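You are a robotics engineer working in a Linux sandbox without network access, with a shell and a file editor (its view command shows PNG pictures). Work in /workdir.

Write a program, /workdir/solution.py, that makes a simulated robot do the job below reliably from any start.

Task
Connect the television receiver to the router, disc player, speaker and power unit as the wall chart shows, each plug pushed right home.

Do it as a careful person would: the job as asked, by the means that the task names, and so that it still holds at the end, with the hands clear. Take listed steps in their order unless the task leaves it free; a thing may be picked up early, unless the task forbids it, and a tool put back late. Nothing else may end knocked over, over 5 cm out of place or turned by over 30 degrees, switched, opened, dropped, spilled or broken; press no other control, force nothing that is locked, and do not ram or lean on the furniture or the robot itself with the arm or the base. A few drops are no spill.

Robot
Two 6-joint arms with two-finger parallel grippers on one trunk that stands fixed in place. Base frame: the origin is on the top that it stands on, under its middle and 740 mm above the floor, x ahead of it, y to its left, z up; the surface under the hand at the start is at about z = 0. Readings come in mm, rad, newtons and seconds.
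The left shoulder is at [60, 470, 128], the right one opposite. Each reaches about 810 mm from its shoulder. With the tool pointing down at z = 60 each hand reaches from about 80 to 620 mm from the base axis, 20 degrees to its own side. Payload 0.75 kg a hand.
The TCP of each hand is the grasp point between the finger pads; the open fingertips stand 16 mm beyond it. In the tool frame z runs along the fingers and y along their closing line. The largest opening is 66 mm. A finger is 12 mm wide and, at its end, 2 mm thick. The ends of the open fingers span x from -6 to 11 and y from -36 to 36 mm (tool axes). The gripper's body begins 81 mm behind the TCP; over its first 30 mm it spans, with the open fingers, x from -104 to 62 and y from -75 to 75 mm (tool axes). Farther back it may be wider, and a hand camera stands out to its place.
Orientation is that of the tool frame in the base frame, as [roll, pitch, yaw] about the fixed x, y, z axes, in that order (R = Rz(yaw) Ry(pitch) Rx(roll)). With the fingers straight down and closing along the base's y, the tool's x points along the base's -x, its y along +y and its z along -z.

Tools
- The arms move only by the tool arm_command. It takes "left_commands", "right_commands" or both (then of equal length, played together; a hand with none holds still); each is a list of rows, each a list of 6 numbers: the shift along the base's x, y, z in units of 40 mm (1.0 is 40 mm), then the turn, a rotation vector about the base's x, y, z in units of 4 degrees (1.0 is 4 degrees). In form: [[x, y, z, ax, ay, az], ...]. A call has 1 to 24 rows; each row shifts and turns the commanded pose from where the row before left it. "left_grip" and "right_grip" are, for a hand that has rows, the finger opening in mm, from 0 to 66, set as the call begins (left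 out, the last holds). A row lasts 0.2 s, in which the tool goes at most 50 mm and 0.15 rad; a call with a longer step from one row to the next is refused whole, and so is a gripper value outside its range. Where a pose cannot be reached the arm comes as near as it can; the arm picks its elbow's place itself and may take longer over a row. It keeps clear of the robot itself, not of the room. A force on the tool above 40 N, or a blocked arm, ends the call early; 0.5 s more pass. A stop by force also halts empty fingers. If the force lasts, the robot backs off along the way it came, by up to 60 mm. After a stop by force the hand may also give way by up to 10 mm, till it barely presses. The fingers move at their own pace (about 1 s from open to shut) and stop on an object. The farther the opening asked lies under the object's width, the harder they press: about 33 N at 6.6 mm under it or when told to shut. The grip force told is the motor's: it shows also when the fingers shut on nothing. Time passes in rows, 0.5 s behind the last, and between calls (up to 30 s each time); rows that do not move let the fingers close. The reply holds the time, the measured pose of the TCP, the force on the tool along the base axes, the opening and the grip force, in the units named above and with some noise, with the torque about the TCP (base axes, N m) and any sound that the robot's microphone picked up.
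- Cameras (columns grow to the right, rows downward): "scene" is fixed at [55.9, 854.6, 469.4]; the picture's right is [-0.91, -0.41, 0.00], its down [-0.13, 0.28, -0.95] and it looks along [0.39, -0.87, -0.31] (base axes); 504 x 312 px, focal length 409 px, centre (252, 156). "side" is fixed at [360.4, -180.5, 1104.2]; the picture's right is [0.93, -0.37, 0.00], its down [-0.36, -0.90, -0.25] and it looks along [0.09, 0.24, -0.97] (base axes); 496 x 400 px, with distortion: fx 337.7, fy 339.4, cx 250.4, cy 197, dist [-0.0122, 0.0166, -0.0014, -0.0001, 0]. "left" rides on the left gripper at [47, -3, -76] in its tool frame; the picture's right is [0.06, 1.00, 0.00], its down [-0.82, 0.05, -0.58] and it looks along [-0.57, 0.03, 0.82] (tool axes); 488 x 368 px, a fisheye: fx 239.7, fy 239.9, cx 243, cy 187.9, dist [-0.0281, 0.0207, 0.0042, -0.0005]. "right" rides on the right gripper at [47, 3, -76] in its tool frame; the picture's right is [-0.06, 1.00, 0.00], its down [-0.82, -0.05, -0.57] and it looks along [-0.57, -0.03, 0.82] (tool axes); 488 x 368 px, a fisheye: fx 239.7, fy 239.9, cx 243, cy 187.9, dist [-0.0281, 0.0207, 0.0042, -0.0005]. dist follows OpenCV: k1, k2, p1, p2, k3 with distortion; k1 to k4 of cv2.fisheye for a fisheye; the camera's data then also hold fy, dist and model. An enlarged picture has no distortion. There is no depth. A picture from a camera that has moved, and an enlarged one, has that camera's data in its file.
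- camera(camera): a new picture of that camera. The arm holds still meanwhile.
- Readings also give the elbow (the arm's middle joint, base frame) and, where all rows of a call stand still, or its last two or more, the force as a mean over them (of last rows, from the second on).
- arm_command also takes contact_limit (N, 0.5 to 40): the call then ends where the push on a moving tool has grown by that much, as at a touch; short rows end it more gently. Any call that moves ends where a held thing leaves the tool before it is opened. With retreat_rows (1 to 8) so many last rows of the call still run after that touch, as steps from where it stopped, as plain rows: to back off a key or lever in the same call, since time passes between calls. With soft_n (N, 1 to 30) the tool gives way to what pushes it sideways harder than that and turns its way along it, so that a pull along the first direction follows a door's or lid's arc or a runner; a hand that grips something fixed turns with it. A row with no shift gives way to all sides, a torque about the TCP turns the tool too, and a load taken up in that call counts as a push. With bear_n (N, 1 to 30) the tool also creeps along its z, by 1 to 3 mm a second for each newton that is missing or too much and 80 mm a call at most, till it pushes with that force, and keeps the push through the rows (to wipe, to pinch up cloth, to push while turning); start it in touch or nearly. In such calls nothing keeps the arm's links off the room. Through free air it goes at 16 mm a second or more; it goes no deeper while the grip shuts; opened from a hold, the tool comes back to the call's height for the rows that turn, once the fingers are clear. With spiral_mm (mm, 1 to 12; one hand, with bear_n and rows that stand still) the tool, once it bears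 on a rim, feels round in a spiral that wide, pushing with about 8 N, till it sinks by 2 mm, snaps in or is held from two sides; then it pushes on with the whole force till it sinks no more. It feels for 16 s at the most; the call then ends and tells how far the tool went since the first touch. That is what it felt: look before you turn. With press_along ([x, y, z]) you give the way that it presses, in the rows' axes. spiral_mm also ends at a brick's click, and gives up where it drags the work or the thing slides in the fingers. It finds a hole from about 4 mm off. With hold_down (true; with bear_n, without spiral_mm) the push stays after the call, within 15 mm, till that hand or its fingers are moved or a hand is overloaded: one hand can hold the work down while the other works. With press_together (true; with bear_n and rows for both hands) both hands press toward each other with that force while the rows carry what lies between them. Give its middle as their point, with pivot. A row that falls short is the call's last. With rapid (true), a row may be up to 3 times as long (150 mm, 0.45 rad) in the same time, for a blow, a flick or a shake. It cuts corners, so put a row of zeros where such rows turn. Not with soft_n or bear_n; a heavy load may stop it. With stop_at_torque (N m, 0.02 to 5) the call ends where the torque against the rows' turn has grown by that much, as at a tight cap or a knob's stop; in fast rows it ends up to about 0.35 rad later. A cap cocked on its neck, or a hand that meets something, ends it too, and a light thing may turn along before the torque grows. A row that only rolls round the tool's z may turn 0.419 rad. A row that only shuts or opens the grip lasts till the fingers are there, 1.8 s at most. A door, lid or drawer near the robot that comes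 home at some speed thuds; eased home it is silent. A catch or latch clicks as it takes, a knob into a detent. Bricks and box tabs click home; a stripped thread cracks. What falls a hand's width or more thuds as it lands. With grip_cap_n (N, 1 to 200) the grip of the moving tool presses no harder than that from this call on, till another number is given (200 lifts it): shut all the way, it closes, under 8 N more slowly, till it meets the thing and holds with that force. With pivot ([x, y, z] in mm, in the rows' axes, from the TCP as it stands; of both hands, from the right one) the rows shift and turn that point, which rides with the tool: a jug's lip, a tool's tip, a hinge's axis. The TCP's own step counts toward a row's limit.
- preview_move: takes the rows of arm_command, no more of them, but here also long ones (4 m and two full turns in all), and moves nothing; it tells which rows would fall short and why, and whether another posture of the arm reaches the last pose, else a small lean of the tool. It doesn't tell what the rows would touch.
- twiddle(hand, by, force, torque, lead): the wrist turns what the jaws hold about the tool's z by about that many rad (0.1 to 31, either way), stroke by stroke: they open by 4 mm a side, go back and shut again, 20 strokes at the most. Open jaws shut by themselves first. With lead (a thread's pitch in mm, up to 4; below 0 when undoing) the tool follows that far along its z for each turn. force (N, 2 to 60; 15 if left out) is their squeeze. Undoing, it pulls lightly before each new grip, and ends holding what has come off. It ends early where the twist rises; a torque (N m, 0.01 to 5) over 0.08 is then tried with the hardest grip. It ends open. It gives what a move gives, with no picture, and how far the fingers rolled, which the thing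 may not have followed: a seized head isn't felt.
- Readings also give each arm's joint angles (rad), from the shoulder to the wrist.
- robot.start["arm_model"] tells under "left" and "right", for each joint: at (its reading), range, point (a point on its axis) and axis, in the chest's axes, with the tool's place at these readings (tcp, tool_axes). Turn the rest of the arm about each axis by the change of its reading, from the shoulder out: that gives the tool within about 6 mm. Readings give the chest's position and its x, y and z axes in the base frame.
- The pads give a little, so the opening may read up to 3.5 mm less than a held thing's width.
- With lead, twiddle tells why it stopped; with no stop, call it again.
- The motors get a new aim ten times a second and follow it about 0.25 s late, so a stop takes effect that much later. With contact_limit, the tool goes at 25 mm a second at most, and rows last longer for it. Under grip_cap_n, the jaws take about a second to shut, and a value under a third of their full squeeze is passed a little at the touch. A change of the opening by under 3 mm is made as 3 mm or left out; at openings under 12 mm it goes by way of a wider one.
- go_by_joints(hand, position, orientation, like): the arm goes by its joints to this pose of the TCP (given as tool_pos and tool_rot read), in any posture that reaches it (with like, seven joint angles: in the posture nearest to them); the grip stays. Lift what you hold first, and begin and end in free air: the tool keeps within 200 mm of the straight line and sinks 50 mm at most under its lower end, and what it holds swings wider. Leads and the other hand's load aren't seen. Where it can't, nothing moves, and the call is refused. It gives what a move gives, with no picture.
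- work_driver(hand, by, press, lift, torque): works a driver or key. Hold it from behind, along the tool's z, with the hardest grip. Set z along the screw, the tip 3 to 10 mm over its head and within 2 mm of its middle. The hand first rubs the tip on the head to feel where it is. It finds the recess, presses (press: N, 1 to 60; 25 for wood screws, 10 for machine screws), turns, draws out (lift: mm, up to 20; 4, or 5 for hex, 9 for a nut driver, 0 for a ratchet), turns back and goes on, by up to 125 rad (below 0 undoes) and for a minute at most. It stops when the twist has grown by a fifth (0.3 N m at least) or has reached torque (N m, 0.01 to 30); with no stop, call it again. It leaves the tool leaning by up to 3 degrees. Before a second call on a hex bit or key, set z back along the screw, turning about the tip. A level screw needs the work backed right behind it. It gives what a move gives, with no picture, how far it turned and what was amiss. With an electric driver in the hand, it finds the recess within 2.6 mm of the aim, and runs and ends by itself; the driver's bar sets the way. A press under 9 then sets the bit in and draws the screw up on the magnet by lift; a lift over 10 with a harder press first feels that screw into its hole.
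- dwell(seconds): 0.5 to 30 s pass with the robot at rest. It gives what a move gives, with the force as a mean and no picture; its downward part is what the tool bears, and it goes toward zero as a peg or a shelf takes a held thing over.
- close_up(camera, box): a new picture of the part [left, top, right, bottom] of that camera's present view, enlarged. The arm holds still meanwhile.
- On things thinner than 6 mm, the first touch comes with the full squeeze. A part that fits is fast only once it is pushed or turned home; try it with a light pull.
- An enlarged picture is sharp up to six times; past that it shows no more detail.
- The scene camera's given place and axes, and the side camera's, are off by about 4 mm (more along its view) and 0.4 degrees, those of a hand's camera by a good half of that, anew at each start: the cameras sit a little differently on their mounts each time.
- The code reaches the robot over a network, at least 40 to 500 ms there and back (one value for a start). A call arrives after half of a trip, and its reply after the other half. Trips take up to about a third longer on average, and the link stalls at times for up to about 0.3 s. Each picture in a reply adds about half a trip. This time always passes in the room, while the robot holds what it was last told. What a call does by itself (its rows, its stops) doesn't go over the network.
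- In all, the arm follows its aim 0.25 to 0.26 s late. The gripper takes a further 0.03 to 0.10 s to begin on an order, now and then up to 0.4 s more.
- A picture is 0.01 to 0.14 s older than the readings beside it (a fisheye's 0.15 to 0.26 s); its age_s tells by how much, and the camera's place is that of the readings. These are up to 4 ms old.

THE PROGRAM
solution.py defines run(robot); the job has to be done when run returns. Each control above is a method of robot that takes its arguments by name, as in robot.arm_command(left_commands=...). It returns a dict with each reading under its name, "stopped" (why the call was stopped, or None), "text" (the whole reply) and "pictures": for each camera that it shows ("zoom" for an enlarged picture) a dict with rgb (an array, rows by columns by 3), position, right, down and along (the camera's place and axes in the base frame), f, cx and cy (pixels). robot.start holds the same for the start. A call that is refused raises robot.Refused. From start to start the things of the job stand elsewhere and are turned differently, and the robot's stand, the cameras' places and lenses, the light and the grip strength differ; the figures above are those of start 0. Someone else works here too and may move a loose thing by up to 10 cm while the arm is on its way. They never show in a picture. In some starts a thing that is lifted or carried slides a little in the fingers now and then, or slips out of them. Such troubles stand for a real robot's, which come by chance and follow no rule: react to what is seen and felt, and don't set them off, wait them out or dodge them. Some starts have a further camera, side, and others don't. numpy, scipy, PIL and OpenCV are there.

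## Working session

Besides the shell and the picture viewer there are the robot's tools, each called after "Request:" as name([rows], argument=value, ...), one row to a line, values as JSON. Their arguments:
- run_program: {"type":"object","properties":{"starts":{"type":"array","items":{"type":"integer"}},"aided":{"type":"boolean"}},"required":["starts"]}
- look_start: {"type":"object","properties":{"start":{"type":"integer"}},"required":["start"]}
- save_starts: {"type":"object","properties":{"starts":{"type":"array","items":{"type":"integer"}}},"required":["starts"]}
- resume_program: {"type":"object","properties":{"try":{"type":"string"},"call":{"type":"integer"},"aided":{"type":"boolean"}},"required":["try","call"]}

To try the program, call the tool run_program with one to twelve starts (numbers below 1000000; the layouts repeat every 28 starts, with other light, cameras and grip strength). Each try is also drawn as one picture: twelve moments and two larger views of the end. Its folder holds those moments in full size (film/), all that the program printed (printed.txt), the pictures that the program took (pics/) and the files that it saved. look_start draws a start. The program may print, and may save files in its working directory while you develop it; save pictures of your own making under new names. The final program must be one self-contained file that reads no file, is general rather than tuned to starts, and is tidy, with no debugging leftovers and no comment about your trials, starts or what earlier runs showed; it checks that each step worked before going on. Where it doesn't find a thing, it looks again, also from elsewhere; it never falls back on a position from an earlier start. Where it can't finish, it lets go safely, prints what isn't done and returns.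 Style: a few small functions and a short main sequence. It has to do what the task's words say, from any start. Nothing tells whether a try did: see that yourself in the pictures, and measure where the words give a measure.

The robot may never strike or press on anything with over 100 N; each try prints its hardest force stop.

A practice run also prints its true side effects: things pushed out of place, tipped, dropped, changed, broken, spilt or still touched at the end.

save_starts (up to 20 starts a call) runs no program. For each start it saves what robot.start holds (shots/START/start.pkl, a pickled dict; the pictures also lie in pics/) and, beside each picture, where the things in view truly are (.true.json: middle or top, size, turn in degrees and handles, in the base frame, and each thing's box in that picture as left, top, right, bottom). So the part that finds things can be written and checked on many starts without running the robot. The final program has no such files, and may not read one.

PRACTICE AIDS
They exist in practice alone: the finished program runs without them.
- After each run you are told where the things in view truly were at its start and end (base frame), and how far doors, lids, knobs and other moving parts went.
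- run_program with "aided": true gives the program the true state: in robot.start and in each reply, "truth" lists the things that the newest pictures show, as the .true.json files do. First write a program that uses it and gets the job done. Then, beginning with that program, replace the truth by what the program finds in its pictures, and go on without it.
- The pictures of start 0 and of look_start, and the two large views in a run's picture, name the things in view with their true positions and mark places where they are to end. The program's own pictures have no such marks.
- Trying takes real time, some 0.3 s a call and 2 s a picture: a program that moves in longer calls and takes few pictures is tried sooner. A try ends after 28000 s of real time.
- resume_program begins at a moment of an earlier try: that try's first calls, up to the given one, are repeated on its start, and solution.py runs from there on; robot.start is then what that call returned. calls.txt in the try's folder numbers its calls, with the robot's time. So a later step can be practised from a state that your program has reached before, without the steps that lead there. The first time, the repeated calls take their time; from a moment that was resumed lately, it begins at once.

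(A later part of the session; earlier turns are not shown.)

```bash
cd /workdir; cat src/head.py src/a_geometry.py src/b_faces.py src/c_fit.py
```

```text
import base64
import contextlib
import itertools
import zlib

import cv2
import numpy as np
from numpy.linalg import inv, norm
from scipy.spatial.transform import Rotation



class Trouble(Exception):
    """A step has not worked."""


# ---------------------------------------------------------------- geometry

def frame(rot=np.eye(3), pos=(0, 0, 0)):
    pose = np.eye(4)
    pose[:3, :3], pose[:3, 3] = rot, pos
    return pose


def shift(x=0.0, y=0.0, z=0.0):
    return frame(pos=(x, y, z))


def turn(axis, degrees):
    return frame(Rotation.from_euler(axis, degrees, degrees=True).as_matrix())


def twist(step):
    """Pose made of a shift (mm) and a rotation vector (rad)."""
    return frame(cv2.Rodrigues(np.array(step[3:6], float))[0], step[:3])


def apply(pose, points):
    return np.asarray(points, float) @ pose[:3, :3].T + pose[:3, 3]


def gap(start, end):
    """Shift and rotation vector, in the outer axes, that lead from one pose to another."""
    spin = Rotation.from_matrix(end[:3, :3] @ start[:3, :3].T).as_rotvec()
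    return np.r_[end[:3, 3] - start[:3, 3], spin]


def heading(pose):
    return np.degrees(np.arctan2(pose[1, 0], pose[0, 0]))


class View:
    """A picture with its camera model; points are given in the camera's frame."""

    def __init__(self, picture):
        self.lens = picture
        self.rgb = cv2.GaussianBlur(picture["rgb"].astype(np.float32), (0, 0), 0.7)
        self.grey = self.rgb.mean(2)
        coarse = self.rgb[::6, ::6].reshape(-1, 3) + 1
        tones = coarse / coarse.mean(1, keepdims=True)
        plain = (np.ptp(tones, axis=1) < 0.45) & (coarse.mean(1) >= np.median(coarse.mean(1)))
        self.white = np.median(tones[plain], 0) if plain.any() else np.ones(3)
        axes = np.stack([picture["right"], picture["down"], picture["along"]], 1)
        self.pose = frame(Rotation.from_matrix(axes).as_matrix(), picture["position"])

    def project(self, points):
        lens = self.lens
        x, y, z = np.moveaxis(points, -1, 0)
        if lens.get("model") == "fisheye":
            radius = np.hypot(x, y) + 1e-9
            angle = np.arctan2(radius, z)
            scale = angle * np.polyval([*lens["dist"][::-1], 1], angle ** 2) / radius
        else:
            scale = 1 / np.maximum(z, 1.0)
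        return np.stack([lens["cx"] - 0.5 + lens["f"] * x * scale,
                         lens["cy"] - 0.5 + lens.get("fy", lens["f"]) * y * scale], -1)

    def sample(self, image, points):
        """The image's values where a 2-d array of points shows; NaN outside the picture."""
        pixels = np.clip(self.project(points), -9, 9999).astype(np.float32)
        return cv2.remap(image, pixels, None, cv2.INTER_LINEAR, borderValue=(np.nan,) * 3)

# ---------------------------------------------------------------- the fronts of the devices

# A front's frame: origin at the middle of its lower edge, x into the device, y left, z up.
# Each device: width, height, grey levels (case, print, rim, vents), sockets (label, kind, y, z).
DEVICES = {
    "receiver": (280, 90, (0.27, 0.9, 0.88, 0.23), [
        ("NETWORK", "network", 112.5, 44), ("VIDEO OUT", "video", 67.5, 44),
        ("VIDEO IN", "video", 22.5, 44), ("AUDIO OUT", "audio", -22.5, 44),
        ("PHONES", "audio", -67.5, 44), ("POWER", "power", -112.5, 44)]),
    "disc player": (160, 85, (0.65, 0.28, 0.88, 0.25), [
        ("AUDIO OUT", "audio", 40, 44), ("VIDEO OUT", "video", -40, 44)]),
    "speaker": (88, 170, (0.32, 0.95, 0.95, 0.26), [("AUDIO IN", "audio", 0, 44)]),
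    "router": (62, 160, (0.9, 0.3, 0.6, 0.27), [
        ("NETWORK", "network", 0, 44), ("LINE IN", "network", 0, 99)]),
    "power unit": (66, 90, (0.4, 0.85, 0.88, 0.25), [("POWER", "power", 0, 44)]),
}
SOCKET_SHAPES = {"network": ((21, 18), (13, 9)), "video": ((23, 14), (15.4, 5.8)),
                 "audio": (7, 2.3), "power": (7, 3.3)}       # rim and hole: size, or radius
WORDS = ("NETWORK", "VIDEO", "AUDIO", "OUT", "IN", "PHONES", "POWER", "LINE")
LETTERING = """
eNrtWD2u4zYQJlfAMkVgpkyxsHKMLQLzKjnCK1UYphbpcyYGKXIN3iAE0qggxMw3pGjZpvTW2W02eSw+WCbnlzNDDoVojD5F
wHwDjiY0QAUCGbHQAsyIGU/QTXVmfmQAaEt7XHc8HoT48BQcAOIAju/X7D9swXFLeJ+mHbJ7BjC8h2k6kXc6uC5/y7k4QnQA
M2M2gH0lgzv7IMp/CrPCVgpRuYCfzJviCndmcLxzJfZDJg9WEyBiy0AmTlh8hOK6wM9CrYH/O8J/vK4fT7AoFlasuEgtmVs7
qOGmQwN4Qo8AMuYI+3sDTeMMILlqooXSv2/Hi25EZw5CVu0EuFT3JZro/iJB6g/SXn8iY7SIWHuB0UTyI4z+QWxI+9rjFwDy
RCSxuBQeFhbfJm8eYihBc41vyfMGoKYlzfqpECossbS4y34J+UtkJn4RxFnpGwrZRCQpEasW7A+7RcYwwdB9GABnIRkCbUkX
hEGFMc54MobCvYcjdEqwdK7O8DtabSoU+99Jrh6/BrwjxV/KTr48OsaXhFVQXMMENsYk2hHrephKVrLlEXB1Ce3fcA9rry0U
7Cs76pCZmuorFtlxVnDWvhPfzhiQsvCp5pTgyoOMXaK6xHhEmZwQ/0SQ3IBcX4A/eYKX8OJclW3OqFCYMvssiEWy8FaMTxxS
DA7gM3Di3DC4wrAFdQlTUAgs6ecruCzNss47mbeTtfGzM088Zt6ofQ4pjlhdQ0pySNm9kNqsB8VXrdPflTrGEXuXKSZQInGM
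s353mTKV1LjLlHW6rDKFbfPmwbaSKdOiy9tYjQ4pw2eKgYcsfJUIJEK0i7Q35Np+VJ7uGcoJVaFzamzAdQkoiFaPdJqZke47
KTNl9jn4TU59DzW21KNdVAgwBTIFBhVwI7BjvbVW6LbguoQpSCtwWfjNFVjawwF0x+IVQJ5vwaieYfU2/lcDSeIQmL4Bu/Fw
EJtk3G5wkknmYf1yw1T1Ep3vkoaPvLgsF3U5Vep/pdXbeGpYuNOW68cVnBhQDAaqsq/AGZ3XuR/Ldcik0pqWHnZ6Ra67l8tA
DaZ4EsyeMW0VxtKHqlUDmNALkCEWh/cZhfss6GyZRFcgUCO5ginDMntGDb2AzIzUQppy/cCxMxdBkm8u5tn94JPH1gafG7f8
IsDJxA0Me7vLGSaW5cY3+O35ZUcNL4aevDHo7hZkA7qNdQeCF3iNtLzV4DsyazzgKUKjPaWYIiA1IrnzEiH3Aj+f4HuG/gYm
Bv2JdkH/6sVF/0lkiuw4KXLREVeP77tr7/rEQOFBnQy34DMEUk8GyoXXQBcQME0gKjLwCw0Dni2Ebt1sjSjBen2tMPlWT2al
v8nKGU84UWgvEYl0Be8CgQzkFBk6VNQr8H95loEpJgT6jJe3NFqXOa8DOC59zk3g8B7yGx2XeplDnH4SsKb5py/Xvhz9HMIm
lCcqS7Mq9ykT1o55lUyiAn9mh3EPxg8SYKrzQ1JlakP+Ty6XclaDv2Ru992irmsfhq2dLhB6+LSXXwjHsikQGLYCzm2rgaS4
RtMeQIrGDms0Lj1diaNBvHBnOKMyRJq2Ea3MRLpoVDUaP/13Drhw4QeN6R5uOuuPuzB8JrSHKf3qGvg/+dveE6FBh9uizUXd
LU+2qtb8chC4pYSoeHsQ9PWIUGtH3Gm1P3poZVtaAc7KDbgVfCF0BB/XO/MNjX8ACvnj4g==
"""   # the words as printed on the devices: 40 x 10 mm each, one bit for each quarter millimetre


def word_picture(word):
    bits = np.unpackbits(np.frombuffer(zlib.decompress(base64.b64decode(LETTERING)), np.uint8))
    return bits.reshape(len(WORDS), 160, 40)[WORDS.index(word)].T.astype(np.float32)


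class Front:
    """What the front of a device looks like: a drawing, and points on the drawing's edges."""
    SCALE = 8       # pixels of the drawing to the millimetre

    def __init__(self, name):
        self.width, self.height, greys, self.sockets = DEVICES[name]
        self.drawing = self._draw(*greys)
        self.points, self.normals, self.contrast = self._edges()

    def _draw(self, case, ink, rim, vent):
        scale = self.SCALE
        image = np.full((self.height * scale, self.width * scale), case, np.float32)

        def paint(y, z, shape, grey):
            ys = self.width / 2 - (np.arange(image.shape[1]) + 0.5) / scale - y
            zs = self.height - (np.arange(image.shape[0]) + 0.5) / scale - z
            if np.isscalar(shape):
                image[np.hypot(ys[None], zs[:, None]) < shape] = grey
            else:
                image[np.ix_(abs(zs) < shape[1] / 2, abs(ys) < shape[0] / 2)] = grey

        for y in np.arange(self.width / 2 - 10, 10 - self.width / 2, -5):
            paint(y, 15.5, (2, 15), vent)
        for label, kind, y, z in self.sockets:
            paint(y, z, SOCKET_SHAPES[kind][0], rim)
            paint(y, z, SOCKET_SHAPES[kind][1], 0.25)
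            words = label.split()
            for word, rise in zip(words, (22,) if len(words) == 1 else (28, 16)):
                letters = cv2.resize(word_picture(word), (40 * scale, 10 * scale))
                top = round((self.height - z - rise - 5) * scale)
                left = round((self.width / 2 - y - 20) * scale)
                image[top:top + 10 * scale, left:left + 40 * scale] += (ink - case) * letters
        return image

    def _edges(self):
        smooth = cv2.GaussianBlur(self.drawing, (0, 0), 1.5)
        down, right = np.gradient(smooth)
        slope = np.hypot(down, right)
        ridge = cv2.Canny((right * 3e4).astype(np.int16), (down * 3e4).astype(np.int16),
                          150, 200, L2gradient=True)
        rows, cols = np.nonzero(ridge)
        cells = np.stack([rows, cols], 1) // round(1.25 * self.SCALE)
        rows, cols = (a[np.unique(cells, axis=0, return_index=True)[1]] for a in (rows, cols))
        way = np.stack([right[rows, cols], down[rows, cols]], 1) / slope[rows, cols, None]
        spots = np.stack([cols, rows], 1)[:, None] + way[:, None] * np.arange(-3, 4)[:, None]
        profile = cv2.remap(smooth, spots.astype(np.float32), None, cv2.INTER_LINEAR)
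        offset, contrast = steepest(profile)
        u, v = (np.stack([cols, rows], 1) + way * offset[:, None] + 0.5).T / self.SCALE
        good = np.isfinite(u)
        points = np.stack([0 * u, self.width / 2 - u, self.height - v], 1)
        normals = np.stack([0 * u, -way[:, 0], -way[:, 1]], 1)
        return points[good], normals[good], 4 * contrast[good]


def steepest(profiles):
    """Where each row rises most, counted from its middle, and by how much; NaN if at an end."""
    rise = np.nan_to_num(profiles[:, 2:] - profiles[:, :-2]) / 2
    peak = rise.argmax(1)
    inner = np.clip(peak, 1, rise.shape[1] - 2)
    a, b, c = (rise[np.arange(len(rise)), inner + k] for k in (-1, 0, 1))
    offset = inner + 0.5 * (a - c) / np.minimum(a - 2 * b + c, -1e-9) - (rise.shape[1] - 1) / 2
    good = (peak == inner) & np.isfinite(profiles).all(1) & (b > 0)
    return np.where(good, offset, np.nan), b

# ---------------------------------------------------------------- fitting a model to pictures

BLEED = 0.12        # how far (mm) blur may move all of a picture's edges to their dark side


def edge_equations(view, image, pose, points, normals, tangents, reach):
    """Finds the model's edges in the image, which grows brighter along their normals.

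    Gives their offsets (mm), how a twist of the model would change these, the offsets'
    precision and the edges' contrast.
    """
    spots = apply(pose, points)
    ways = normals @ pose[:3, :3].T
    pixels_per_mm = norm(view.project(spots + 0.1 * ways) - view.project(spots), axis=1) * 10
    pitch = np.maximum(0.6 / pixels_per_mm, reach / 12)
    line = spots[:, None] + ways[:, None] * (pitch[:, None] * np.arange(-13, 14))[..., None]
    side = (tangents @ pose[:3, :3].T * (1.2 / pixels_per_mm)[:, None])[:, None]
    profiles = sum(view.sample(image, line + k * side) for k in (-1, 0, 1)) / 3
    within = abs(np.arange(-13, 14)) * pitch[:, None] <= reach + 2 * pitch[:, None]
    ends = np.clip(np.arange(27), within.argmax(1)[:, None], 26 - within.argmax(1)[:, None])
    steps, contrast = steepest(np.take_along_axis(profiles, ends, 1))
    offsets = steps * pitch
    offsets[abs(offsets) > reach] = np.nan
    across = np.cross(points - inv(pose)[:3, 3], tangents)
    across /= np.sum(across * normals, 1, keepdims=True)
    slopes = np.c_[across, np.cross(points, across)]
    return offsets, slopes, np.hypot(0.3 / pixels_per_mm, 0.04), contrast / pitch / pixels_per_mm


def fit(measure, guess, spread, reaches, start=None):
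    """Moves a pose till its edges meet those measured, held to the guess by its covariance.

    Gives the pose and the information (inverse covariance) that the edges carry.
    """
    pose = guess if start is None else start
    for reach in reaches:
        offsets, slopes, sigma, trust = measure(pose, reach)
        seen = np.isfinite(offsets) & (trust > 0)
        offsets, slopes, sigma, trust = offsets[seen], slopes[seen], sigma[seen], trust[seen]
        strayed = gap(np.eye(4), inv(guess) @ pose)
        step, bleed, blur = np.zeros(6), 0, reach - reaches[-1]
        for width in np.geomspace(reach, reach / 4, 5):
            miss = (offsets - bleed - slopes @ step) / np.maximum(width, 2 * sigma)
            weights = trust / (sigma ** 2 + blur ** 2) / (1 + miss ** 2) ** 2
            common = weights / (weights.sum() + BLEED ** -2)
            weighted = slopes.T * weights - np.outer(weights @ slopes, common)
            information = weighted @ slopes
            step = np.linalg.solve(information + inv(spread),
                                   weighted @ offsets - inv(spread) @ strayed)
            bleed = common @ (offsets - slopes @ step)
        pose = pose @ twist(step)
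    return pose, information


def flatten(view, image, pose, left, right, top, bottom, scale):
    """The picture as it would look printed on the plane x = 0 of a pose."""
    ys = left - (np.arange(round((left - right) * scale)) + 0.5) / scale
    zs = top - (np.arange(round((top - bottom) * scale)) + 0.5) / scale
    ys, zs = np.meshgrid(ys, zs)
    return view.sample(image, apply(pose, np.stack([0 * ys, ys, zs], -1)))


def edge_field(image, floor):
    """The direction of the image's edges, at full length where they are clear."""
    slope = np.nan_to_num(np.stack(np.gradient(cv2.GaussianBlur(image, (5, 5), 1.0)), -1))
    return (slope / np.hypot(norm(slope, axis=-1, keepdims=True), floor)).astype(np.float32)


def search_front(view, front, guess, spread):
    """Slides the front's drawing over the picture at all likely distances and turns, ever finer.

    Gives the best agreement (0 to 1) and the front's pose there.
    """
    doubt = 2.5 * np.sqrt(np.diag(spread))
    limits, reach, found = doubt[[0, 3, 5]], doubt[1:3] + 4, [(0, guess)]
    for scale in (0.5, 1, 2):
        model = edge_field(cv2.resize(front.drawing, None, None, *[scale / front.SCALE] * 2,
                                      cv2.INTER_AREA), 0.04)
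        grey = cv2.GaussianBlur(view.grey, (0, 0), 0.4 * view.lens["f"] / norm(guess[:3, 3]) / scale)
        side, rise = np.ceil(reach / 2) * 2

        def match(pose):
            flat = flatten(view, grey, pose, front.width / 2 + side, -front.width / 2 - side,
                           front.height + rise, -rise, scale)
            _, best, _, (u, v) = cv2.minMaxLoc(
                cv2.matchTemplate(edge_field(flat, 1.5), model, cv2.TM_CCORR))
            return best / norm(model, axis=-1).sum(), pose @ shift(0, side - u / scale, rise - v / scale)

        steps = np.array([4 * norm(guess[:3, 3]), 5, 12]) / max(front.width, front.height) / scale
        grids = [step * np.arange(-n, n + 1) for step, n in zip(steps, np.round(limits / steps))]
        found = sorted((match(pose @ twist([x, 0, 0, roll, 0, yaw])) for _, pose in found
                        for x, roll, yaw in itertools.product(*grids)),
                       key=lambda result: -result[0])[:3 if scale < 1 else 1]
        limits, reach = np.minimum(limits, 0.6 * steps), np.minimum(reach, 4 / scale + 4)
    return found[0]


def fit_front(view, front, guess, spread, start):
    """The front's pose in the camera's frame, its information, and how many edges agree."""
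    tangents = np.cross([1, 0, 0], front.normals)

    def measure(pose, reach):
        offsets, slopes, sigma, contrast = edge_equations(
            view, view.grey, pose, front.points, front.normals, tangents, reach)
        return offsets, slopes, sigma, 0.1 * np.clip(contrast / 3 - 0.25, 0, 1)

    pose, information = fit(measure, guess, spread, (2, 2, 1.5, 1, 1, 0.7), start)
    offsets, _, sigma, trust = measure(pose, 1.0)
    return pose, information, 10 * trust[abs(offsets) < 2 * sigma].sum()
```

```bash
cd /workdir; cat src/d_plugs.py src/e_room.py
```

```text
# ---------------------------------------------------------------- plugs

WIRING = {      # as the wall chart has it
    "network": [("receiver", "NETWORK"), ("router", "NETWORK")],
    "video": [("receiver", "VIDEO IN"), ("disc player", "VIDEO OUT")],
    "audio": [("receiver", "AUDIO OUT"), ("speaker", "AUDIO IN")],
    "power": [("power unit", "POWER"), ("receiver", "POWER")],
}
# The leads have to cross in pairs. The upper one of a pair is put back out of the way,
# and laid over the lower one when that is fast, so that no cord is caught under another.
LOWER, UPPER = ("network", "power"), ("video", "audio")

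# A plug's frame: origin in the middle of its body's front, x along the metal tip, z up.
# Each lead: colour, body width and height, whether the body is round, length of the tip.
LEADS = {
    "network": ((1.0, 0.83, 0.16), 13.8, 12.8, False, 13),
    "video": ((0.3, 0.52, 1.0), 19.85, 11.85, False, 9),
    "audio": ((0.45, 1.0, 0.5), 12.4, 12.4, True, 14),
    "power": ((1.0, 0.22, 0.2), 13.2, 13.2, True, 10),
}
BODY, SLEEVE = 30, 10       # lengths of a plug's body and of the cone behind it
LOOP = 205                  # length of a lead that is doubled at its middle
GRIP_BACK = 18              # how far behind the body's front the fingers hold it


def table_grid(area, z):
    """Points a millimetre apart over an area (x from and to, y from and to) of the table."""
    xs, ys = np.meshgrid(np.arange(*area[:2]), np.arange(*area[2:]), indexing="ij")
    return np.stack([xs, ys, 0 * xs + z], -1)


def distance_to(zone):
    return cv2.distanceTransform((~zone).astype(np.uint8), cv2.DIST_L2, 5).clip(0, 999)


class Lead:
    """What the plugs of a lead look like."""

    def __init__(self, name, corner=1.8, sleeve=(3.8, 2.8)):
        self.name, self.sockets = name, WIRING[name]
        colour, self.width, self.height, self.round, self.tip = LEADS[name]
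        self.colour = np.array(colour)
        self.parts = [self._body(corner), np.vstack([self._ring(-BODY, sleeve[0]),
                                                     self._ring(-BODY - SLEEVE, sleeve[1])])]

    @staticmethod
    def _ring(x, radius):
        angles = np.linspace(0, 2 * np.pi, 32, endpoint=False)
        return np.stack([x + 0 * angles, radius * np.cos(angles), radius * np.sin(angles)], 1)

    def _body(self, corner):
        arc = np.linspace(0, np.pi / 2, 5)
        if self.round:
            rear = [self._ring(corner * (1 - np.sin(a)) - BODY,
                               self.width / 2 - corner * (1 - np.cos(a))) for a in arc]
            return np.vstack([self._ring(0, self.width / 2), *rear])
        ball = np.array([(np.sin(a), np.cos(a) * np.cos(b), np.cos(a) * np.sin(b))
                         for a in arc for b in arc])
        octant = np.array([BODY, self.width, self.height]) / 2 + corner * (ball - 1)
        return np.vstack([octant * signs - [BODY / 2, 0, 0]
                          for signs in itertools.product((-1, 1), repeat=3)])

    def tint(self, view):
        """How much of the lead's colour, and none of the table's, each pixel holds."""
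        white = view.white
        hue = self.colour * white
        hue = hue - white * (hue @ white) / (white @ white)
        return view.rgb @ (hue / norm(hue)).astype(np.float32)

    def mask(self, view, faint=False):
        """Which pixels have the lead's colour, if wanted even as faintly as a distant cord."""
        rgb = view.rgb / view.white.astype(np.float32)
        chroma = rgb - rgb.mean(2, keepdims=True)
        hue = self.colour - self.colour.mean()
        along = chroma @ hue / norm(hue)
        share = along * self.colour.mean() / norm(hue)
        if faint:
            vivid = (share > 0.055 * np.percentile(view.grey, 80)) & (share > cv2.dilate(share, np.ones((5, 5))) / 2)
        else:
            vivid = share > 0.42 * (rgb.mean(2) + 5)
        return (vivid & (along > (0.87 if faint else 0.92) * norm(chroma, axis=2))).astype(np.float32)

    def silhouette(self, view, pose):
        """Which pixels a plug at this pose in the camera's frame covers."""
        image = np.zeros_like(view.grey)
        for part in self.parts:
            hull = cv2.convexHull(view.project(apply(pose, part)).astype(np.int32))
            cv2.polylines(cv2.fillConvexPoly(image, hull, 1), [hull], True, 1, 7)
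        return image

    def _stencil(self, yaw):
        """Weights for a map of the table: for where a plug shows, against where it doesn't."""
        across, along = np.meshgrid(np.arange(-40, 41), np.arange(-40, 41))
        x, y, _ = apply(turn("z", -yaw), np.stack([along, across, 0 * along], -1)).transpose(2, 0, 1)
        x, y, half = x - BODY / 2, abs(y), self.width / 2
        body = (abs(x + BODY / 2) < BODY / 2 - 1) & (y < half - 1)
        cable = (abs(x + BODY + 11) < 10) & (y < 2)
        flanks = (abs(x + BODY / 2) < BODY / 2 + 12) & (abs(y - half - 7) < 2)
        ahead = (abs(x - 9) < 4) & (y < half)
        neck = (abs(x + BODY + 14) < 7) & (abs(y - 8) < 2)
        return sum(weight * zone / zone.sum() for zone, weight in (
            (body, 0.8), (cable, 0.2), (flanks, -0.8), (ahead, -0.4), (neck, -0.4))).astype(np.float32)

    def spot(self, view, camera, area):
        """Rough poses of things like this lead's plugs in an area (x, y from and to) of the table."""
        table = table_grid(area, self.height / 2)
        flat = np.nan_to_num(view.sample(self.mask(view), apply(inv(camera), table)))
        yaws = np.arange(-180, 180, 10)
        scores = np.array([cv2.filter2D(flat, -1, self._stencil(yaw)) for yaw in yaws])
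        best, poses = scores.max(0), []
        while best.max() > 0.5 and len(poses) < 4:
            cell = np.unravel_index(best.argmax(), best.shape)
            yaw = yaws[scores[:, cell[0], cell[1]].argmax()]
            poses.append(shift(*table[cell]) @ turn("z", yaw) @ shift(BODY / 2))
            DEBUG("   spot", self.name, round(float(best.max()), 2), table[cell][:2], yaw)
            for behind in (-BODY / 2, -BODY - SLEEVE):
                best[norm(table - apply(poses[-1], [behind, 0, 0]), axis=2) < 22] = 0
        return poses

    def bend(self, view, camera, area):
        """A free place on the cord's bend, with x toward the plugs; and the lead's greatest x."""
        table = table_grid(area, 2.5)
        own, plugs, others = (view.sample(mask, apply(inv(camera), table)) > 0.4 for mask in (
            self.mask(view, True), self.mask(view), self.others(view)))
        plugs = distance_to(~plugs) > 3.5
        _, labels, boxes, _ = cv2.connectedComponentsWithStats(own.astype(np.uint8))
        own &= (norm(boxes[labels, 2:4], axis=2) > 60) | np.isin(labels, labels[plugs])
        if not own.any():
            raise Trouble(f"the {self.name} lead isn't seen")
        merit = 0.7 * distance_to(plugs) - table[..., 0] - 8 * np.clip(20 - distance_to(others), 0, None)
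        points = table[own]
        near = points[norm(points - points[merit[own].argmax()], axis=1) < 16]
        across = np.linalg.svd((near - near.mean(0))[:, :2])[2][1]
        across *= np.sign(across @ (points.mean(0) - near.mean(0))[:2])
        return twist([*near.mean(0)[:2], 0, 0, 0, np.arctan2(across[1], across[0])]), points[:, 0].max()

    def others(self, view):
        """Which pixels of a view from afar show the other leads."""
        return np.max([Lead(name).mask(view, True) for name in LEADS if name != self.name], 0)

    def outline(self, pose):
        """Points on the outline that the camera sees, with inward normals and tangents."""
        eye = inv(pose)[:3, 3]
        found = []
        for part in self.parts:
            seen = apply(pose, part)
            flat = seen[:, :2] / seen[:, 2:]
            hull = cv2.convexHull(flat.astype(np.float32), returnPoints=False).ravel()
            hull = np.r_[hull, hull[0]]
            along = np.r_[0, np.cumsum(norm(np.diff(flat[hull], axis=0), axis=1))]
            marks = np.arange(0, along[-1], 0.6 / pose[2, 3])
            side = np.searchsorted(along, marks, "right") - 1
            points = np.stack([np.interp(marks, along, part[hull, k]) for k in range(3)], 1)
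            normals = np.cross(part[hull[side + 1]] - eye, part[hull[side]] - eye)
            normals *= np.sign(np.sum(normals * (part.mean(0) - points), 1))[:, None]
            tangents = np.cross(normals, points - eye)
            found.append((points, normals / norm(normals, axis=1)[:, None],
                          tangents / norm(tangents, axis=1)[:, None]))
        return [np.concatenate(column) for column in zip(*found)]

    def fit(self, view, guess, spread, reaches=(4, 3, 2, 1.5, 1, 0.7, 0.5)):
        """The plug's pose in the camera's frame, and the share of its outline that agrees."""
        tint = self.tint(view)
        level = max(np.percentile(tint, 99), 8)
        unshaded = np.clip(tint, 0.15 * level, 0.45 * level)

        def measure(pose, reach):
            points, normals, tangents = self.outline(pose)
            offsets, slopes, sigma, _ = edge_equations(
                view, unshaded if reach > 1 else tint, pose, points, normals, tangents, reach)
            steps = np.nan_to_num(offsets)[:, None] + 8 * sigma[:, None] * [-1, 1]
            outside, inside = np.nan_to_num(view.sample(
                tint, apply(pose, points[:, None] + normals[:, None] * steps[..., None]))).T
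            clean = np.clip(2.5 * (inside - outside) / (abs(inside) + 3) - 1, 0, 1)
            return offsets, slopes, sigma, 0.2 * clean * (inside > 4)

        pose, information = fit(measure, guess, spread, reaches)
        offsets, _, sigma, trust = measure(pose, 0.8)
        return pose, np.mean((abs(offsets) < 0.2 + 2 * sigma) & (trust > 0.05))


def clutter(view):
    """Which pixels show a part of any lead."""
    return np.max([Lead(name).mask(view) for name in LEADS], 0)

# ---------------------------------------------------------------- where things stand

ROW = {"receiver": 0, "disc player": 233, "speaker": -197, "router": 360, "power unit": -290}
ARM_DOUBT = np.r_[np.radians([1.5, 1, 1, 3, 3, 3]), [0.001] * 6, 1.3, 1.3, 2.2, [0.004] * 3]
FIT_FLOOR = np.diag([0.3, 0.15, 0.15, 0.0015, 0.002, 0.002]) ** 2
FINGER_EDGES = np.array([       # of an open finger as its camera sees it, in the tool's frame
    [(-1.3, 33, 13.35), (-11.9, 33, -48.6)], [(1.4, 33, 15.3), (5.9, 33, 15.25)],
    [(8.7, 35.5, 14.45), (15.55, 42, -12.25)]])


def finger_outline():
    """Points on both fingers' edges, with outward normals and tangents."""
    found = []
    for start, end in np.vstack([FINGER_EDGES, FINGER_EDGES * [1, -1, 1]]):
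        points = np.linspace(start, end, int(norm(end - start)))
        tangent, normal = (way / norm(way) for way in (end - start, np.cross(end - start, [0, 1, 0])))
        found.append(np.broadcast_arrays(points, normal * np.sign(normal @ (start - [2.5, 0, 0])), tangent))
    return [np.concatenate(column) for column in zip(*found)]


class Room:
    """One Gaussian estimate of the devices' places and of the errors in the arms' readings.

    For each arm: its joints' offsets, their play, and the error of its camera's mount.
    For each device: x, y and yaw of its front.
    """

    def __init__(self):
        self.fronts = {name: Front(name) for name in ROW}
        self.overview = None    # the newest view of the table, and the way into its frame
        self.slot = {"left": np.arange(18), "right": np.arange(18, 36)}
        self.slot.update({name: 36 + 3 * k + np.arange(3) for k, name in enumerate(ROW)})
        self.mean = np.r_[np.zeros(36), np.ravel([(480, y - 40, 0) for y in ROW.values()])]
        self.cov = np.diag(np.r_[ARM_DOUBT, ARM_DOUBT, [15, 15, 0.06] * len(ROW)] ** 2)
        self.cov[36:, 36:] += np.kron(np.ones((len(ROW),) * 2), np.diag([30, 60, 0]) ** 2)

    def offsets(self, side, state=None):
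        errors = (self.mean if state is None else state)[self.slot[side]]
        return errors[:6] + errors[6:12]

    def front(self, name, state=None):
        x, y, yaw = (self.mean if state is None else state)[self.slot[name]]
        return twist([x, y, 0, 0, 0, yaw])

    def socket(self, name, label):
        """The pose of a socket's mouth, with x into it."""
        y, z = next((y, z) for text, _, y, z in DEVICES[name][3] if text == label)
        return self.front(name) @ shift(0, y, z)

    def between(self, lead):
        """The point midway between a lead's sockets."""
        return np.mean([self.socket(*socket)[:3, 3] for socket in lead.sockets], 0)

    def clear(self, points, margin=4):
        """Whether all these points keep off the devices."""
        for name, front in self.fronts.items():
            x, y, z = apply(inv(self.front(name)), points).T
            if (np.max([-x, abs(y) - front.width / 2, z - front.height], 0) < margin).any():
                return False
        return True

    def camera(self, arm, view, state=None):
        """The true pose of the camera that has just taken this view."""
        mount = twist((self.mean if state is None else state)[self.slot[arm.side][12:]])
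        tool = arm.forward(arm.joints + self.offsets(arm.side, state))[0]
        return tool @ inv(arm.forward(arm.joints)[0]) @ view.pose @ mount

    def see_fingers(self, arm):
        """Finds the error of a camera's mount from where it shows the open fingers."""
        slot, image = self.slot[arm.side][12:], 40 * np.log(arm.wide.grey + 10)
        points, normals, tangents = finger_outline()
        to_camera, spread = inv(arm.mount), self.cov[np.ix_(slot, slot)]
        edges = apply(to_camera, points), normals @ to_camera[:3, :3].T, tangents @ to_camera[:3, :3].T

        def measure(pose, reach):
            offsets, slopes, sigma, contrast = edge_equations(arm.wide, image, pose, *edges, reach)
            return offsets, slopes, sigma, 0.2 * np.clip(contrast / 2 - 0.25, 0, 1)

        pose, information = fit(measure, np.eye(4), spread, (6, 6, 4, 3, 2, 1.5, 1, 1))
        DEBUG("  fingers", SHOW(inv(pose)), np.mean(abs(measure(pose, 1.5)[0]) < 0.4))
        if np.mean(abs(measure(pose, 1.5)[0]) < 0.4) > 0.45:
            self.mean[slot] = gap(np.eye(4), inv(pose))
            self.cov[np.ix_(slot, slot)] = inv(inv(spread) + information) + spread / 30

    def loosen(self, name, doubts):
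        self.cov[self.slot[name], self.slot[name]] += np.square(doubts)

    def slide(self, name, distance):
        """Notes that a device has slid back under a push."""
        self.mean[self.slot[name][:2]] += distance * self.front(name)[:2, 0]
        self.loosen(name, [3, 1.5, 0.06])

    def forget_play(self, side, travelled):
        play, kept = self.slot[side][6:12], np.exp(-travelled / 150)
        self.mean[play] *= kept
        self.cov[play] *= kept
        self.cov[:, play] *= kept
        self.cov[play, play] += (1 - kept ** 2) * ARM_DOUBT[6:12] ** 2

    def _sight(self, arm, view, name, state):
        """The front's pose in the camera's frame, and how it twists with the state."""
        def seen(x):
            return inv(self.camera(arm, view, x)) @ self.front(name, x)

        pose, slopes = seen(state), np.zeros((6, len(state)))
        for k in np.r_[self.slot[arm.side], self.slot[name]]:
            nudged = state + 1e-4 * (np.arange(len(state)) == k)
            slopes[:, k] = gap(np.eye(4), inv(pose) @ seen(nudged)) / 1e-4
        return pose, slopes

    def _update(self, arm, view, name, measured, information):
        """Takes a front's measured pose in, unless it is at odds with the estimate."""
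        noise = inv(information + 1e-6 * np.eye(6)) + FIT_FLOOR
        state = self.mean
        for _ in range(3):
            pose, slopes = self._sight(arm, view, name, state)
            miss = gap(np.eye(4), inv(pose) @ measured) + slopes @ (state - self.mean)
            weight = inv(slopes @ self.cov @ slopes.T + noise)
            state = self.mean + self.cov @ slopes.T @ weight @ miss
        if miss @ weight @ miss > 35:
            DEBUG(f"SURPRISE {name} {miss @ weight @ miss:.0f}")
            return False
        self.cov = self.cov - self.cov @ slopes.T @ weight @ slopes @ self.cov
        self.mean, self.cov = state, (self.cov + self.cov.T) / 2
        return True

    def observe(self, arm, view, name, slack=None):
        """Refines the estimate by what the view shows of a front; tells whether it was seen.

        With a slack (mm) the front is searched for, also that far from where it should be.
        """
        front = self.fronts[name]
        guess, slopes = self._sight(arm, view, name, self.mean)
        spread, score, start = slopes @ self.cov @ slopes.T + FIT_FLOOR, 1, guess
        if slack is not None:
            doubts = np.array([0.4, 0.4, 0, 0, 0, 0.002]) * slack
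            spread = spread + np.diag(doubts ** 2)
            score, start = search_front(view, front, guess, spread)
            score /= max(np.isfinite(view.sample(view.grey, apply(start, front.points)[None])).mean(), 0.3)
        pose, information, support = fit_front(view, front, guess, 4 * spread, start)
        DEBUG(f"   obs {arm.side} {name} score {score:.2f} support {support:.0f}", SHOW(inv(guess) @ pose)); LOG("front", name, view, pose, guess, spread)
        if score < 0.33 or support < 80:
            return False
        if self._update(arm, view, name, pose, information):
            return True
        if slack:
            self.loosen(name, doubts[[0, 1, 5]])
            return self._update(arm, view, name, pose, information)
        return False
```

```bash
cd /workdir; cat src/f_arm.py src/g_look.py
```

```text
# ---------------------------------------------------------------- an arm

JOINTS = [0, 1, 3, 4, 5, 6]
TRAIL = np.array([3, 13, 6.5, 6, 5, 6]) / 1000     # how far friction keeps a joint off its aim
STIFFNESS = np.array([68, 245, 275, 85, 110, 15]) * 1000      # of the joints (N mm / rad)
STRAIN = 70                                        # the aim may lie this far (mm) beyond the tool
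LEVER = np.array([1, 1, 1, 200, 200, 200])         # weighs turns against shifts
DOWN = frame(np.diag([-1.0, 1.0, -1.0]))           # fingers down, camera on the robot's side


def tool_pose(x, y, z, yaw=0, lean=0):
    return shift(x, y, z) @ turn("z", yaw) @ turn("y", -lean) @ DOWN


def on_grid(pose):
    """The pose rounded as the robot rounds its commands, so that short rows add up exactly."""
    angles = Rotation.from_matrix(pose[:3, :3]).as_euler("xyz").round(4)
    return frame(Rotation.from_euler("xyz", angles).as_matrix(), pose[:3, 3].round(1))


class Arm:
    """Moves a hand to true poses, making up for its joints' offsets and friction."""

    def __init__(self, robot, side, room):
        self.robot, self.side, self.room = robot, side, room
        self.outward = 1 if side == "left" else -1
        start, model = robot.start, robot.start["arm_model"][side]
        self.home, self.limits, self.pivots, axes = (
            np.array(model[key])[JOINTS] for key in ("at", "range", "point", "axis"))
        self.axes = axes / norm(axes, axis=1)[:, None]
        self.chest, self.tool = (
            frame(Rotation.from_matrix(np.transpose(axes)).as_matrix(), place) for axes, place in (
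                (start["chest axes"], start["chest position"]), (model["tool_axes"], model["tcp"])))
        self._read(start)
        self.aim, self.sag, self.sense = self.joints, np.zeros(6), np.ones(6)
        self.wide = View(start["pictures"][side])
        self.mount = inv(self.forward(self.joints)[0]) @ self.wide.pose

    def forward(self, joints):
        """The tool's pose at these joint angles, and how it moves with each of them."""
        pose, axes, pivots = self.chest, [], []
        for axis, pivot, angle in zip(self.axes, self.pivots, joints - self.home):
            axes.append(pose[:3, :3] @ axis)
            pivots.append(apply(pose, pivot))
            rot = cv2.Rodrigues(axis * angle)[0]
            pose = pose @ frame(rot, pivot - rot @ pivot)
        pose = pose @ self.tool
        return pose, np.vstack([np.cross(axes, pose[:3, 3] - np.array(pivots)).T, np.transpose(axes)])

    def solve(self, pose, joints, rounds=4):
        for _ in range(rounds):
            now, slopes = self.forward(joints)
            slopes = slopes * LEVER[:, None]
            joints = joints + np.linalg.solve(slopes.T @ slopes + 30 * np.eye(6),
                                              slopes.T @ (gap(now, pose) * LEVER))
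        return joints

    def _call(self, control, **arguments):
        try:
            return getattr(self.robot, control)(**arguments)
        except self.robot.Refused as refusal:
            raise Trouble(f"{control} is refused: {refusal}") from refusal

    def _read(self, reply):
        self.reply = reply
        self.opening = reply[self.side + "_opening"]
        read = frame(Rotation.from_euler("xyz", reply[self.side + "_tool_rot"]).as_matrix(),
                     reply[self.side + "_tool_pos"])
        self.joints = self.solve(read, np.array(reply[self.side + "_joint angles"])[JOINTS], 2)

    @property
    def true_joints(self):
        return self.joints + self.room.offsets(self.side)

    @property
    def pose(self):
        return self.forward(self.true_joints)[0]

    @property
    def holding(self):
        return self.opening > 2 and self.reply[self.side + "_grasp_force"] > 5

    def route(self, targets, step=25, spare=2, joints=None):
        """True joint angles along straight ways through poses; None if the arm can't follow.

        The joints keep some degrees to spare, from their ends and from a straight wrist.
        """
        joints, path = self.true_joints if joints is None else joints, []
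        for target in targets:
            start = self.forward(joints)[0]
            way = gap(start, target)
            count = int(norm(way * [1, 1, 1, 300, 300, 300]) / step) + 1
            for part in np.arange(1, count + 1) / count:
                pose = shift(*start[:3, 3]) @ twist(way * part) @ frame(start[:3, :3])
                joints = self.solve(pose, joints)
                read = joints - self.room.offsets(self.side)
                slack = np.r_[read - self.limits[:, 0], self.limits[:, 1] - read, read[4], joints[4]]
                if norm(gap(self.forward(joints)[0], pose) * LEVER) > 2 or slack.min() < np.radians(spare):
                    return None
                path.append(joints)

    def play(self, aims, grip=None):
        """Sends joint aims as rows of the tool's pose."""
        options = {} if grip is None else {self.side + "_grip": grip}
        poses = [on_grid(self.forward(aim)[0]) for aim in [self.aim, *aims]]
        rows = []
        for step in map(gap, poses, poses[1:]):
            parts = int(max(norm(step[:3]) / 45, norm(step[3:]) / 0.13)) + 1
            rows += [list(step / parts / np.repeat([40, np.radians(4)], 3))] * parts
        before = self.pose
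        for first in range(0, len(rows), 24):
            options[self.side + "_commands"] = rows[first:first + 24]
            self._read(self._call("arm_command", **options))
            stopped = self.reply["stopped"]
            if stopped or "out of reach" in self.reply["text"]:
                self.aim = self.joints + (0 if stopped else self.sag)
                raise Trouble(f"the {self.side} arm {stopped or 'fell short'}")
        self.aim = aims[-1]
        self.room.forget_play(self.side, norm(gap(before, self.pose) * LEVER))

    def travel(self, target, grip=None):
        """Goes up from among the leads and over to a pose, by its joints if no straight way is open."""
        rise = 130 - self.pose[2, 3]
        up = [shift(-20, 0, rise) @ self.pose] if rise > 10 else []
        if self.route([*up, target]) is None:
            path = self.route([target], joints=self.home)
            if path is None:
                raise Trouble(f"the {self.side} arm can't reach {target[:3, 3].round()}")
            if up and self.route(up) is not None:
                self.move(*up)
            aim, up = path[-1] - self.room.offsets(self.side), []
            pose = self.forward(aim)[0]
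            DEBUG("by joints")
            self._read(self._call(
                "go_by_joints", hand=self.side, position=list(pose[:3, 3]), like=list(np.insert(aim, 2, 0)),
                orientation=list(Rotation.from_matrix(pose[:3, :3]).as_euler("xyz"))))
            self.aim = self.joints if self.reply["stopped"] else aim
            self.room.forget_play(self.side, np.inf)
        self.move(*up, target, grip=grip)

    def move(self, *targets, step=25, grip=None, free=True):
        """Goes straight through true poses, each joint's aim as far ahead as it will trail."""
        path = self.route(targets, step)
        if path is None:
            raise Trouble(f"the {self.side} arm can't reach {targets[-1][:3, 3].round()}")
        aims, last, earlier = [], self.true_joints, self.joints
        lead = self.aim - self.joints - self.sag
        for joints in path:
            lead = np.where(abs(joints - last) > 0.0007, TRAIL * np.sign(joints - last), lead)
            aims.append(joints - self.room.offsets(self.side) + self.sag + lead)
            last = joints
        self.play(aims + aims[-1:], grip)
        if free:
            lag = self.aim - self.joints
            moved = (abs(self.joints - earlier) > 0.0007) & (abs(lead) == TRAIL)
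            self.sag = np.where(moved, lag - lead, np.clip(self.sag, lag - 0.8 * TRAIL, lag + 0.8 * TRAIL))

    def creep(self, target, way, run_up=0, learn=0, force=0, both_ways=False):
        """Comes slowly to a pose along a direction, ready to push with a force.

        A run-up (mm) takes up the joints' friction first; after it no joint turns back, unless
        both ways are allowed. In free air a share of what is missed is learnt as sag.
        """
        joints = self.solve(target, self.true_joints)
        slopes, ahead = self.forward(joints)[1], joints - self.true_joints
        rate = self.solve(shift(*way) @ target, joints) - joints
        self.sense = np.sign(rate if run_up else np.where(abs(ahead) * both_ways > 0.002, ahead, self.sense))
        strain = force * (way @ slopes[:3]) / STIFFNESS
        lead = self.sense * TRAIL + strain * STRAIN / max(STRAIN, norm(slopes[:3] @ strain))
        aim = joints - self.room.offsets(self.side) + self.sag + lead
        start, aims = self.aim, []
        if run_up:
            start = aim - run_up * rate - self.sense * (2 * TRAIL + 0.004)
            aims = [start, start]
        self.play(aims + [start + part * (aim - start) for part in (0.4, 0.7, 0.9, 1, 1)])
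        self.sag = self.sag + learn * (self.aim - self.joints - lead - self.sag)

    def relax(self):
        """Stops pushing."""
        self.play([self.joints + self.sag] * 2)

    def grip(self, opening):
        self.play([self.aim] * 6, opening)

    def heard(self, sound):
        return any(line.startswith("heard") and sound in line for line in self.reply["text"].splitlines())

    def view(self, point=None, size=140):
        """The hand camera's picture, or the part of it round a point, enlarged."""
        if point is None:
            return View(self._call("camera", camera=self.side)["pictures"][self.side])
        middle = self.wide.project(apply(inv(self.pose @ self.mount), point))
        middle = np.clip(middle, size / 2, np.array(self.wide.grey.shape[::-1]) - size / 2)
        box = [int(edge) for edge in np.r_[middle - size / 2, middle + size / 2]]
        return View(self._call("close_up", camera=self.side, box=box)["pictures"]["zoom"])

# ---------------------------------------------------------------- looking

def park(arm):
    """Takes a hand up and aside, out of the other's way."""
    rest = tool_pose(270, 330 * arm.outward, 250)
    if norm(gap(arm.pose, rest)[:3]) > 30:
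        arm.travel(rest)


def make_way(arms, arm):
    for other in arms:
        if other is not arm:
            park(other)


def find_devices(arms):
    """Looks at the devices from several sides, which also shows the errors of the arms."""
    for arm, pair in zip(arms, (["disc player", "router"], ["speaker", "power unit"])):
        make_way(arms, arm)
        room, out, seen = arm.room, arm.outward, set()
        looks = [(["receiver"], (-190, 30, 200, 0, 42)), (pair, (-170, 50, 170, 0, 38)),
                 (["receiver"], (-130, 150, 140, -25, 25)), (pair, (-120, -10, 130, 22, 30)),
                 (["receiver"], (-170, 90, 160, 0, 45)), (pair, (-150, 110, 150, -10, 25))]
        for count, (names, (x, y, z, yaw, lean)) in enumerate(looks):
            if count >= 4 and seen.issuperset(names):
                continue
            arm.travel(shift(*room.front(names[0])[:3, 3]) @ tool_pose(x, out * y, z, out * yaw, lean))
            view = arm.view(apply(arm.pose, [0, 0, 46]), 260)
            seen.update(name for name in names if room.observe(arm, view, name, slack=0))
        if len(seen) < 3:
            raise Trouble(f"not found: {', '.join({'receiver', *pair} - seen)}")


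def see_device(arm, socket, slack=None):
    """Corrects the place of a socket's device by a new picture; tells whether it was seen."""
    view = arm.view(apply(arm.room.socket(*socket), [0, 0, -4]), 220)
    return arm.room.observe(arm, view, socket[0], slack)


def find_again(arms, socket):
    """Looks for a socket's device with an empty hand, farther and farther round its place."""
    room = arms[0].room
    for slack, (x, y, z, lean) in zip((10, 40, 110), ((-130, 0, 100, 35), (-170, 40, 130, 38), (-210, 0, 170, 38))):
        arm = arms[0 if room.socket(*socket)[1, 3] > 0 else 1]
        make_way(arms, arm)
        arm.travel(shift(*room.socket(*socket)[:3, 3]) @ tool_pose(x, y * arm.outward, z, 0, lean), grip=66)
        if room.observe(arm, arm.view(apply(arm.pose, [0, 0, 46]), 260), socket[0], slack):
            return
    raise Trouble(f"the {socket[0]} isn't seen")


def middle(plug):
    return apply(plug, [-BODY / 2, 0, 0])


def see_plug(arm, lead, view, guesses, doubts):
    """The pose of a plug that the newest view shows near one of these guesses, or None."""
    camera = arm.room.camera(arm, view)
    pose, share = max((lead.fit(view, inv(camera) @ guess, np.diag(doubts) ** 2) for guess in guesses),
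                      key=lambda result: result[1])
    DEBUG(f"   plug share {share:.2f}", SHOW(inv(guesses[0]) @ camera @ pose), TRUE(lead, camera @ pose)); LOG("plug", lead.name, view, pose, inv(camera) @ guesses[0])
    return camera @ pose if share > 0.35 else None


def see_plug_near(arm, lead, view, guess):
    """The pose of a plug that lies on the table at a guess or near it."""
    area = np.round(np.repeat(middle(guess)[:2], 2) + [-60, 60, -60, 60])
    near = [rough for rough in lead.spot(view, arm.room.camera(arm, view), area)
            if norm(gap(guess, rough) * [1, 1, 0, 0, 0, 50]) < 28]
    plug = see_plug(arm, lead, view, [guess, *near], [4, 4, 1.5, 0.05, 0.05, 0.07])
    if plug is None:
        raise Trouble(f"the {lead.name} plug isn't where it was seen")
    return plug


def see_held(arm, lead, held, pitch_doubt=0.03):
    """The pose of the held plug in the tool's frame; it may have slid since it was last seen."""
    view = arm.view(middle(arm.pose @ held), 150)
    camera = inv(arm.pose) @ arm.room.camera(arm, view)
    guess = inv(camera) @ held
    spread = np.diag([1.5, 1.5, 0.8, 0.02, 0, 0.02]) ** 2
    pivoting = pitch_doubt * np.array([0, 0, -GRIP_BACK, 0, 1, 0])
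    pose, share = lead.fit(view, guess, spread + np.outer(pivoting, pivoting))
    for x, z, pitch in itertools.product((0, -6, 6), (0, -5, 5), (0, -14, 14)):
        if share < 0.45:
            slid = guess @ shift(x - BODY / 2, 0, z) @ turn("y", pitch) @ shift(BODY / 2)
            other, rate = lead.fit(view, slid, np.diag([4, 0.5, 4, 0.02, 0.15, 0.02]) ** 2)
            if rate > share + 0.05:
                pose, share = other, rate
    DEBUG(f"   held share {share:.2f}", SHOW(inv(guess) @ pose), TRUE(lead, arm.pose @ camera @ pose)); LOG("held", lead.name, view, pose, guess)
    if share < 0.3:
        raise Trouble(f"the {lead.name} plug isn't seen in the hand")
    return camera @ pose


def stations(arms, lead):
    """Arms with poses from which to look down at the table, the likeliest first."""
    room = arms[0].room
    x, y = room.front("receiver")[:2, 3]
    for back, sides, yaw in ((220, (240, 80, -80, -240), 0), (160, (320, 160, 10, -160, -320), 20),
                             (330, (240, 80, -80, -240), -15)):
        for side in sorted(sides, key=lambda side: abs(y + side - room.between(lead)[1])):
            for arm, (z, lean) in itertools.product(nearest_first(arms, y + side), ((250, 0), (230, 10))):
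                pose = tool_pose(x - back, y + side, z, -yaw * arm.outward, lean)
                if arm.route([pose], spare=5, joints=arm.home) is not None:
                    yield arm, pose
                    break


def overview(arms, arm, station):
    """A view of the table, its camera's pose, and the area in which leads may lie."""
    room = arm.room
    make_way(arms, arm)
    arm.travel(station, grip=66)
    view = arm.view()
    camera = room.camera(arm, view)
    room.overview = view, inv(camera); LOG("table", "", view, camera)
    x, y = room.front("receiver")[:2, 3]
    return view, camera, (round(x) - 520, round(x), round(y) - 520, round(y) + 430)


def find_bend(arms, arm, lead, y):
    """Looks for a lead's bend from behind, and again from nearer if it lies off to a side."""
    x = arm.room.front("receiver")[0, 3] - 340
    bend, front = lead.bend(*overview(arms, arm, tool_pose(x, y, 250)))
    if abs(bend[1, 3] - y) > 80:
        y = arm.outward * np.clip(arm.outward * bend[1, 3], 10, 300)
        bend, front = lead.bend(*overview(arms, arm, tool_pose(x, y, 240)))
    return bend, front


def find_plugs(arms, lead, done):
    """The poses of a lead's loose plugs, from left to right."""
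    room, found, count = arms[0].room, [], len(lead.sockets) - len(done)
    for arm, station in stations(arms, lead):
        view, camera, area = overview(arms, arm, station)
        eye = camera[:3, 3]
        seated = [middle(room.socket(*socket)) for socket in done]
        known = [eye + (point - eye) * (eye[2] - 6) / (eye[2] - point[2]) for point in seated]
        for rough in lead.spot(view, camera, area):
            if all(norm(middle(rough) - place) > 14 for place in [*known, *map(middle, found)]):
                plug = see_plug(arm, lead, arm.view(middle(rough), 80), [rough], [4, 4, 1, 0.03, 0.03, 0.12])
                found += [] if plug is None else [plug]
        if len(found) >= count:
            break
    if not found:
        raise Trouble(f"no loose {lead.name} plug is seen")
    return sorted(found[:count], key=lambda plug: -plug[1, 3])


def standing_out(arms, lead, socket):
    """The arm that has looked, and how far (mm) a plug stands out of a socket; None if there is none."""
    room = arms[0].room
    arm = arms[0 if room.socket(*socket)[1, 3] > 0 else 1]
    make_way(arms, arm)
    for x, y, z in ((-55, 0, 60), (-70, 30, 80), (-70, -25, 70)):
        lookout = room.socket(*socket) @ tool_pose(x, y * arm.outward, z, 0, 40)
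        if norm(gap(arm.pose, lookout)[:3]) > 25:
            arm.travel(lookout, grip=40)
        see_device(arm, socket, slack=20)
        mouth = room.socket(*socket)
        guesses = [mouth @ shift(-out) @ turn("z", yaw) for out in (0, 5) for yaw in (0, -5, 5)]
        plug = see_plug(arm, lead, arm.view(middle(mouth), 150), guesses, [4, 0.25, 0.1, 0.03, 0.05, 0.05])
        if plug is not None:
            return arm, -(inv(mouth) @ plug)[0, 3]
    return arm, None
```

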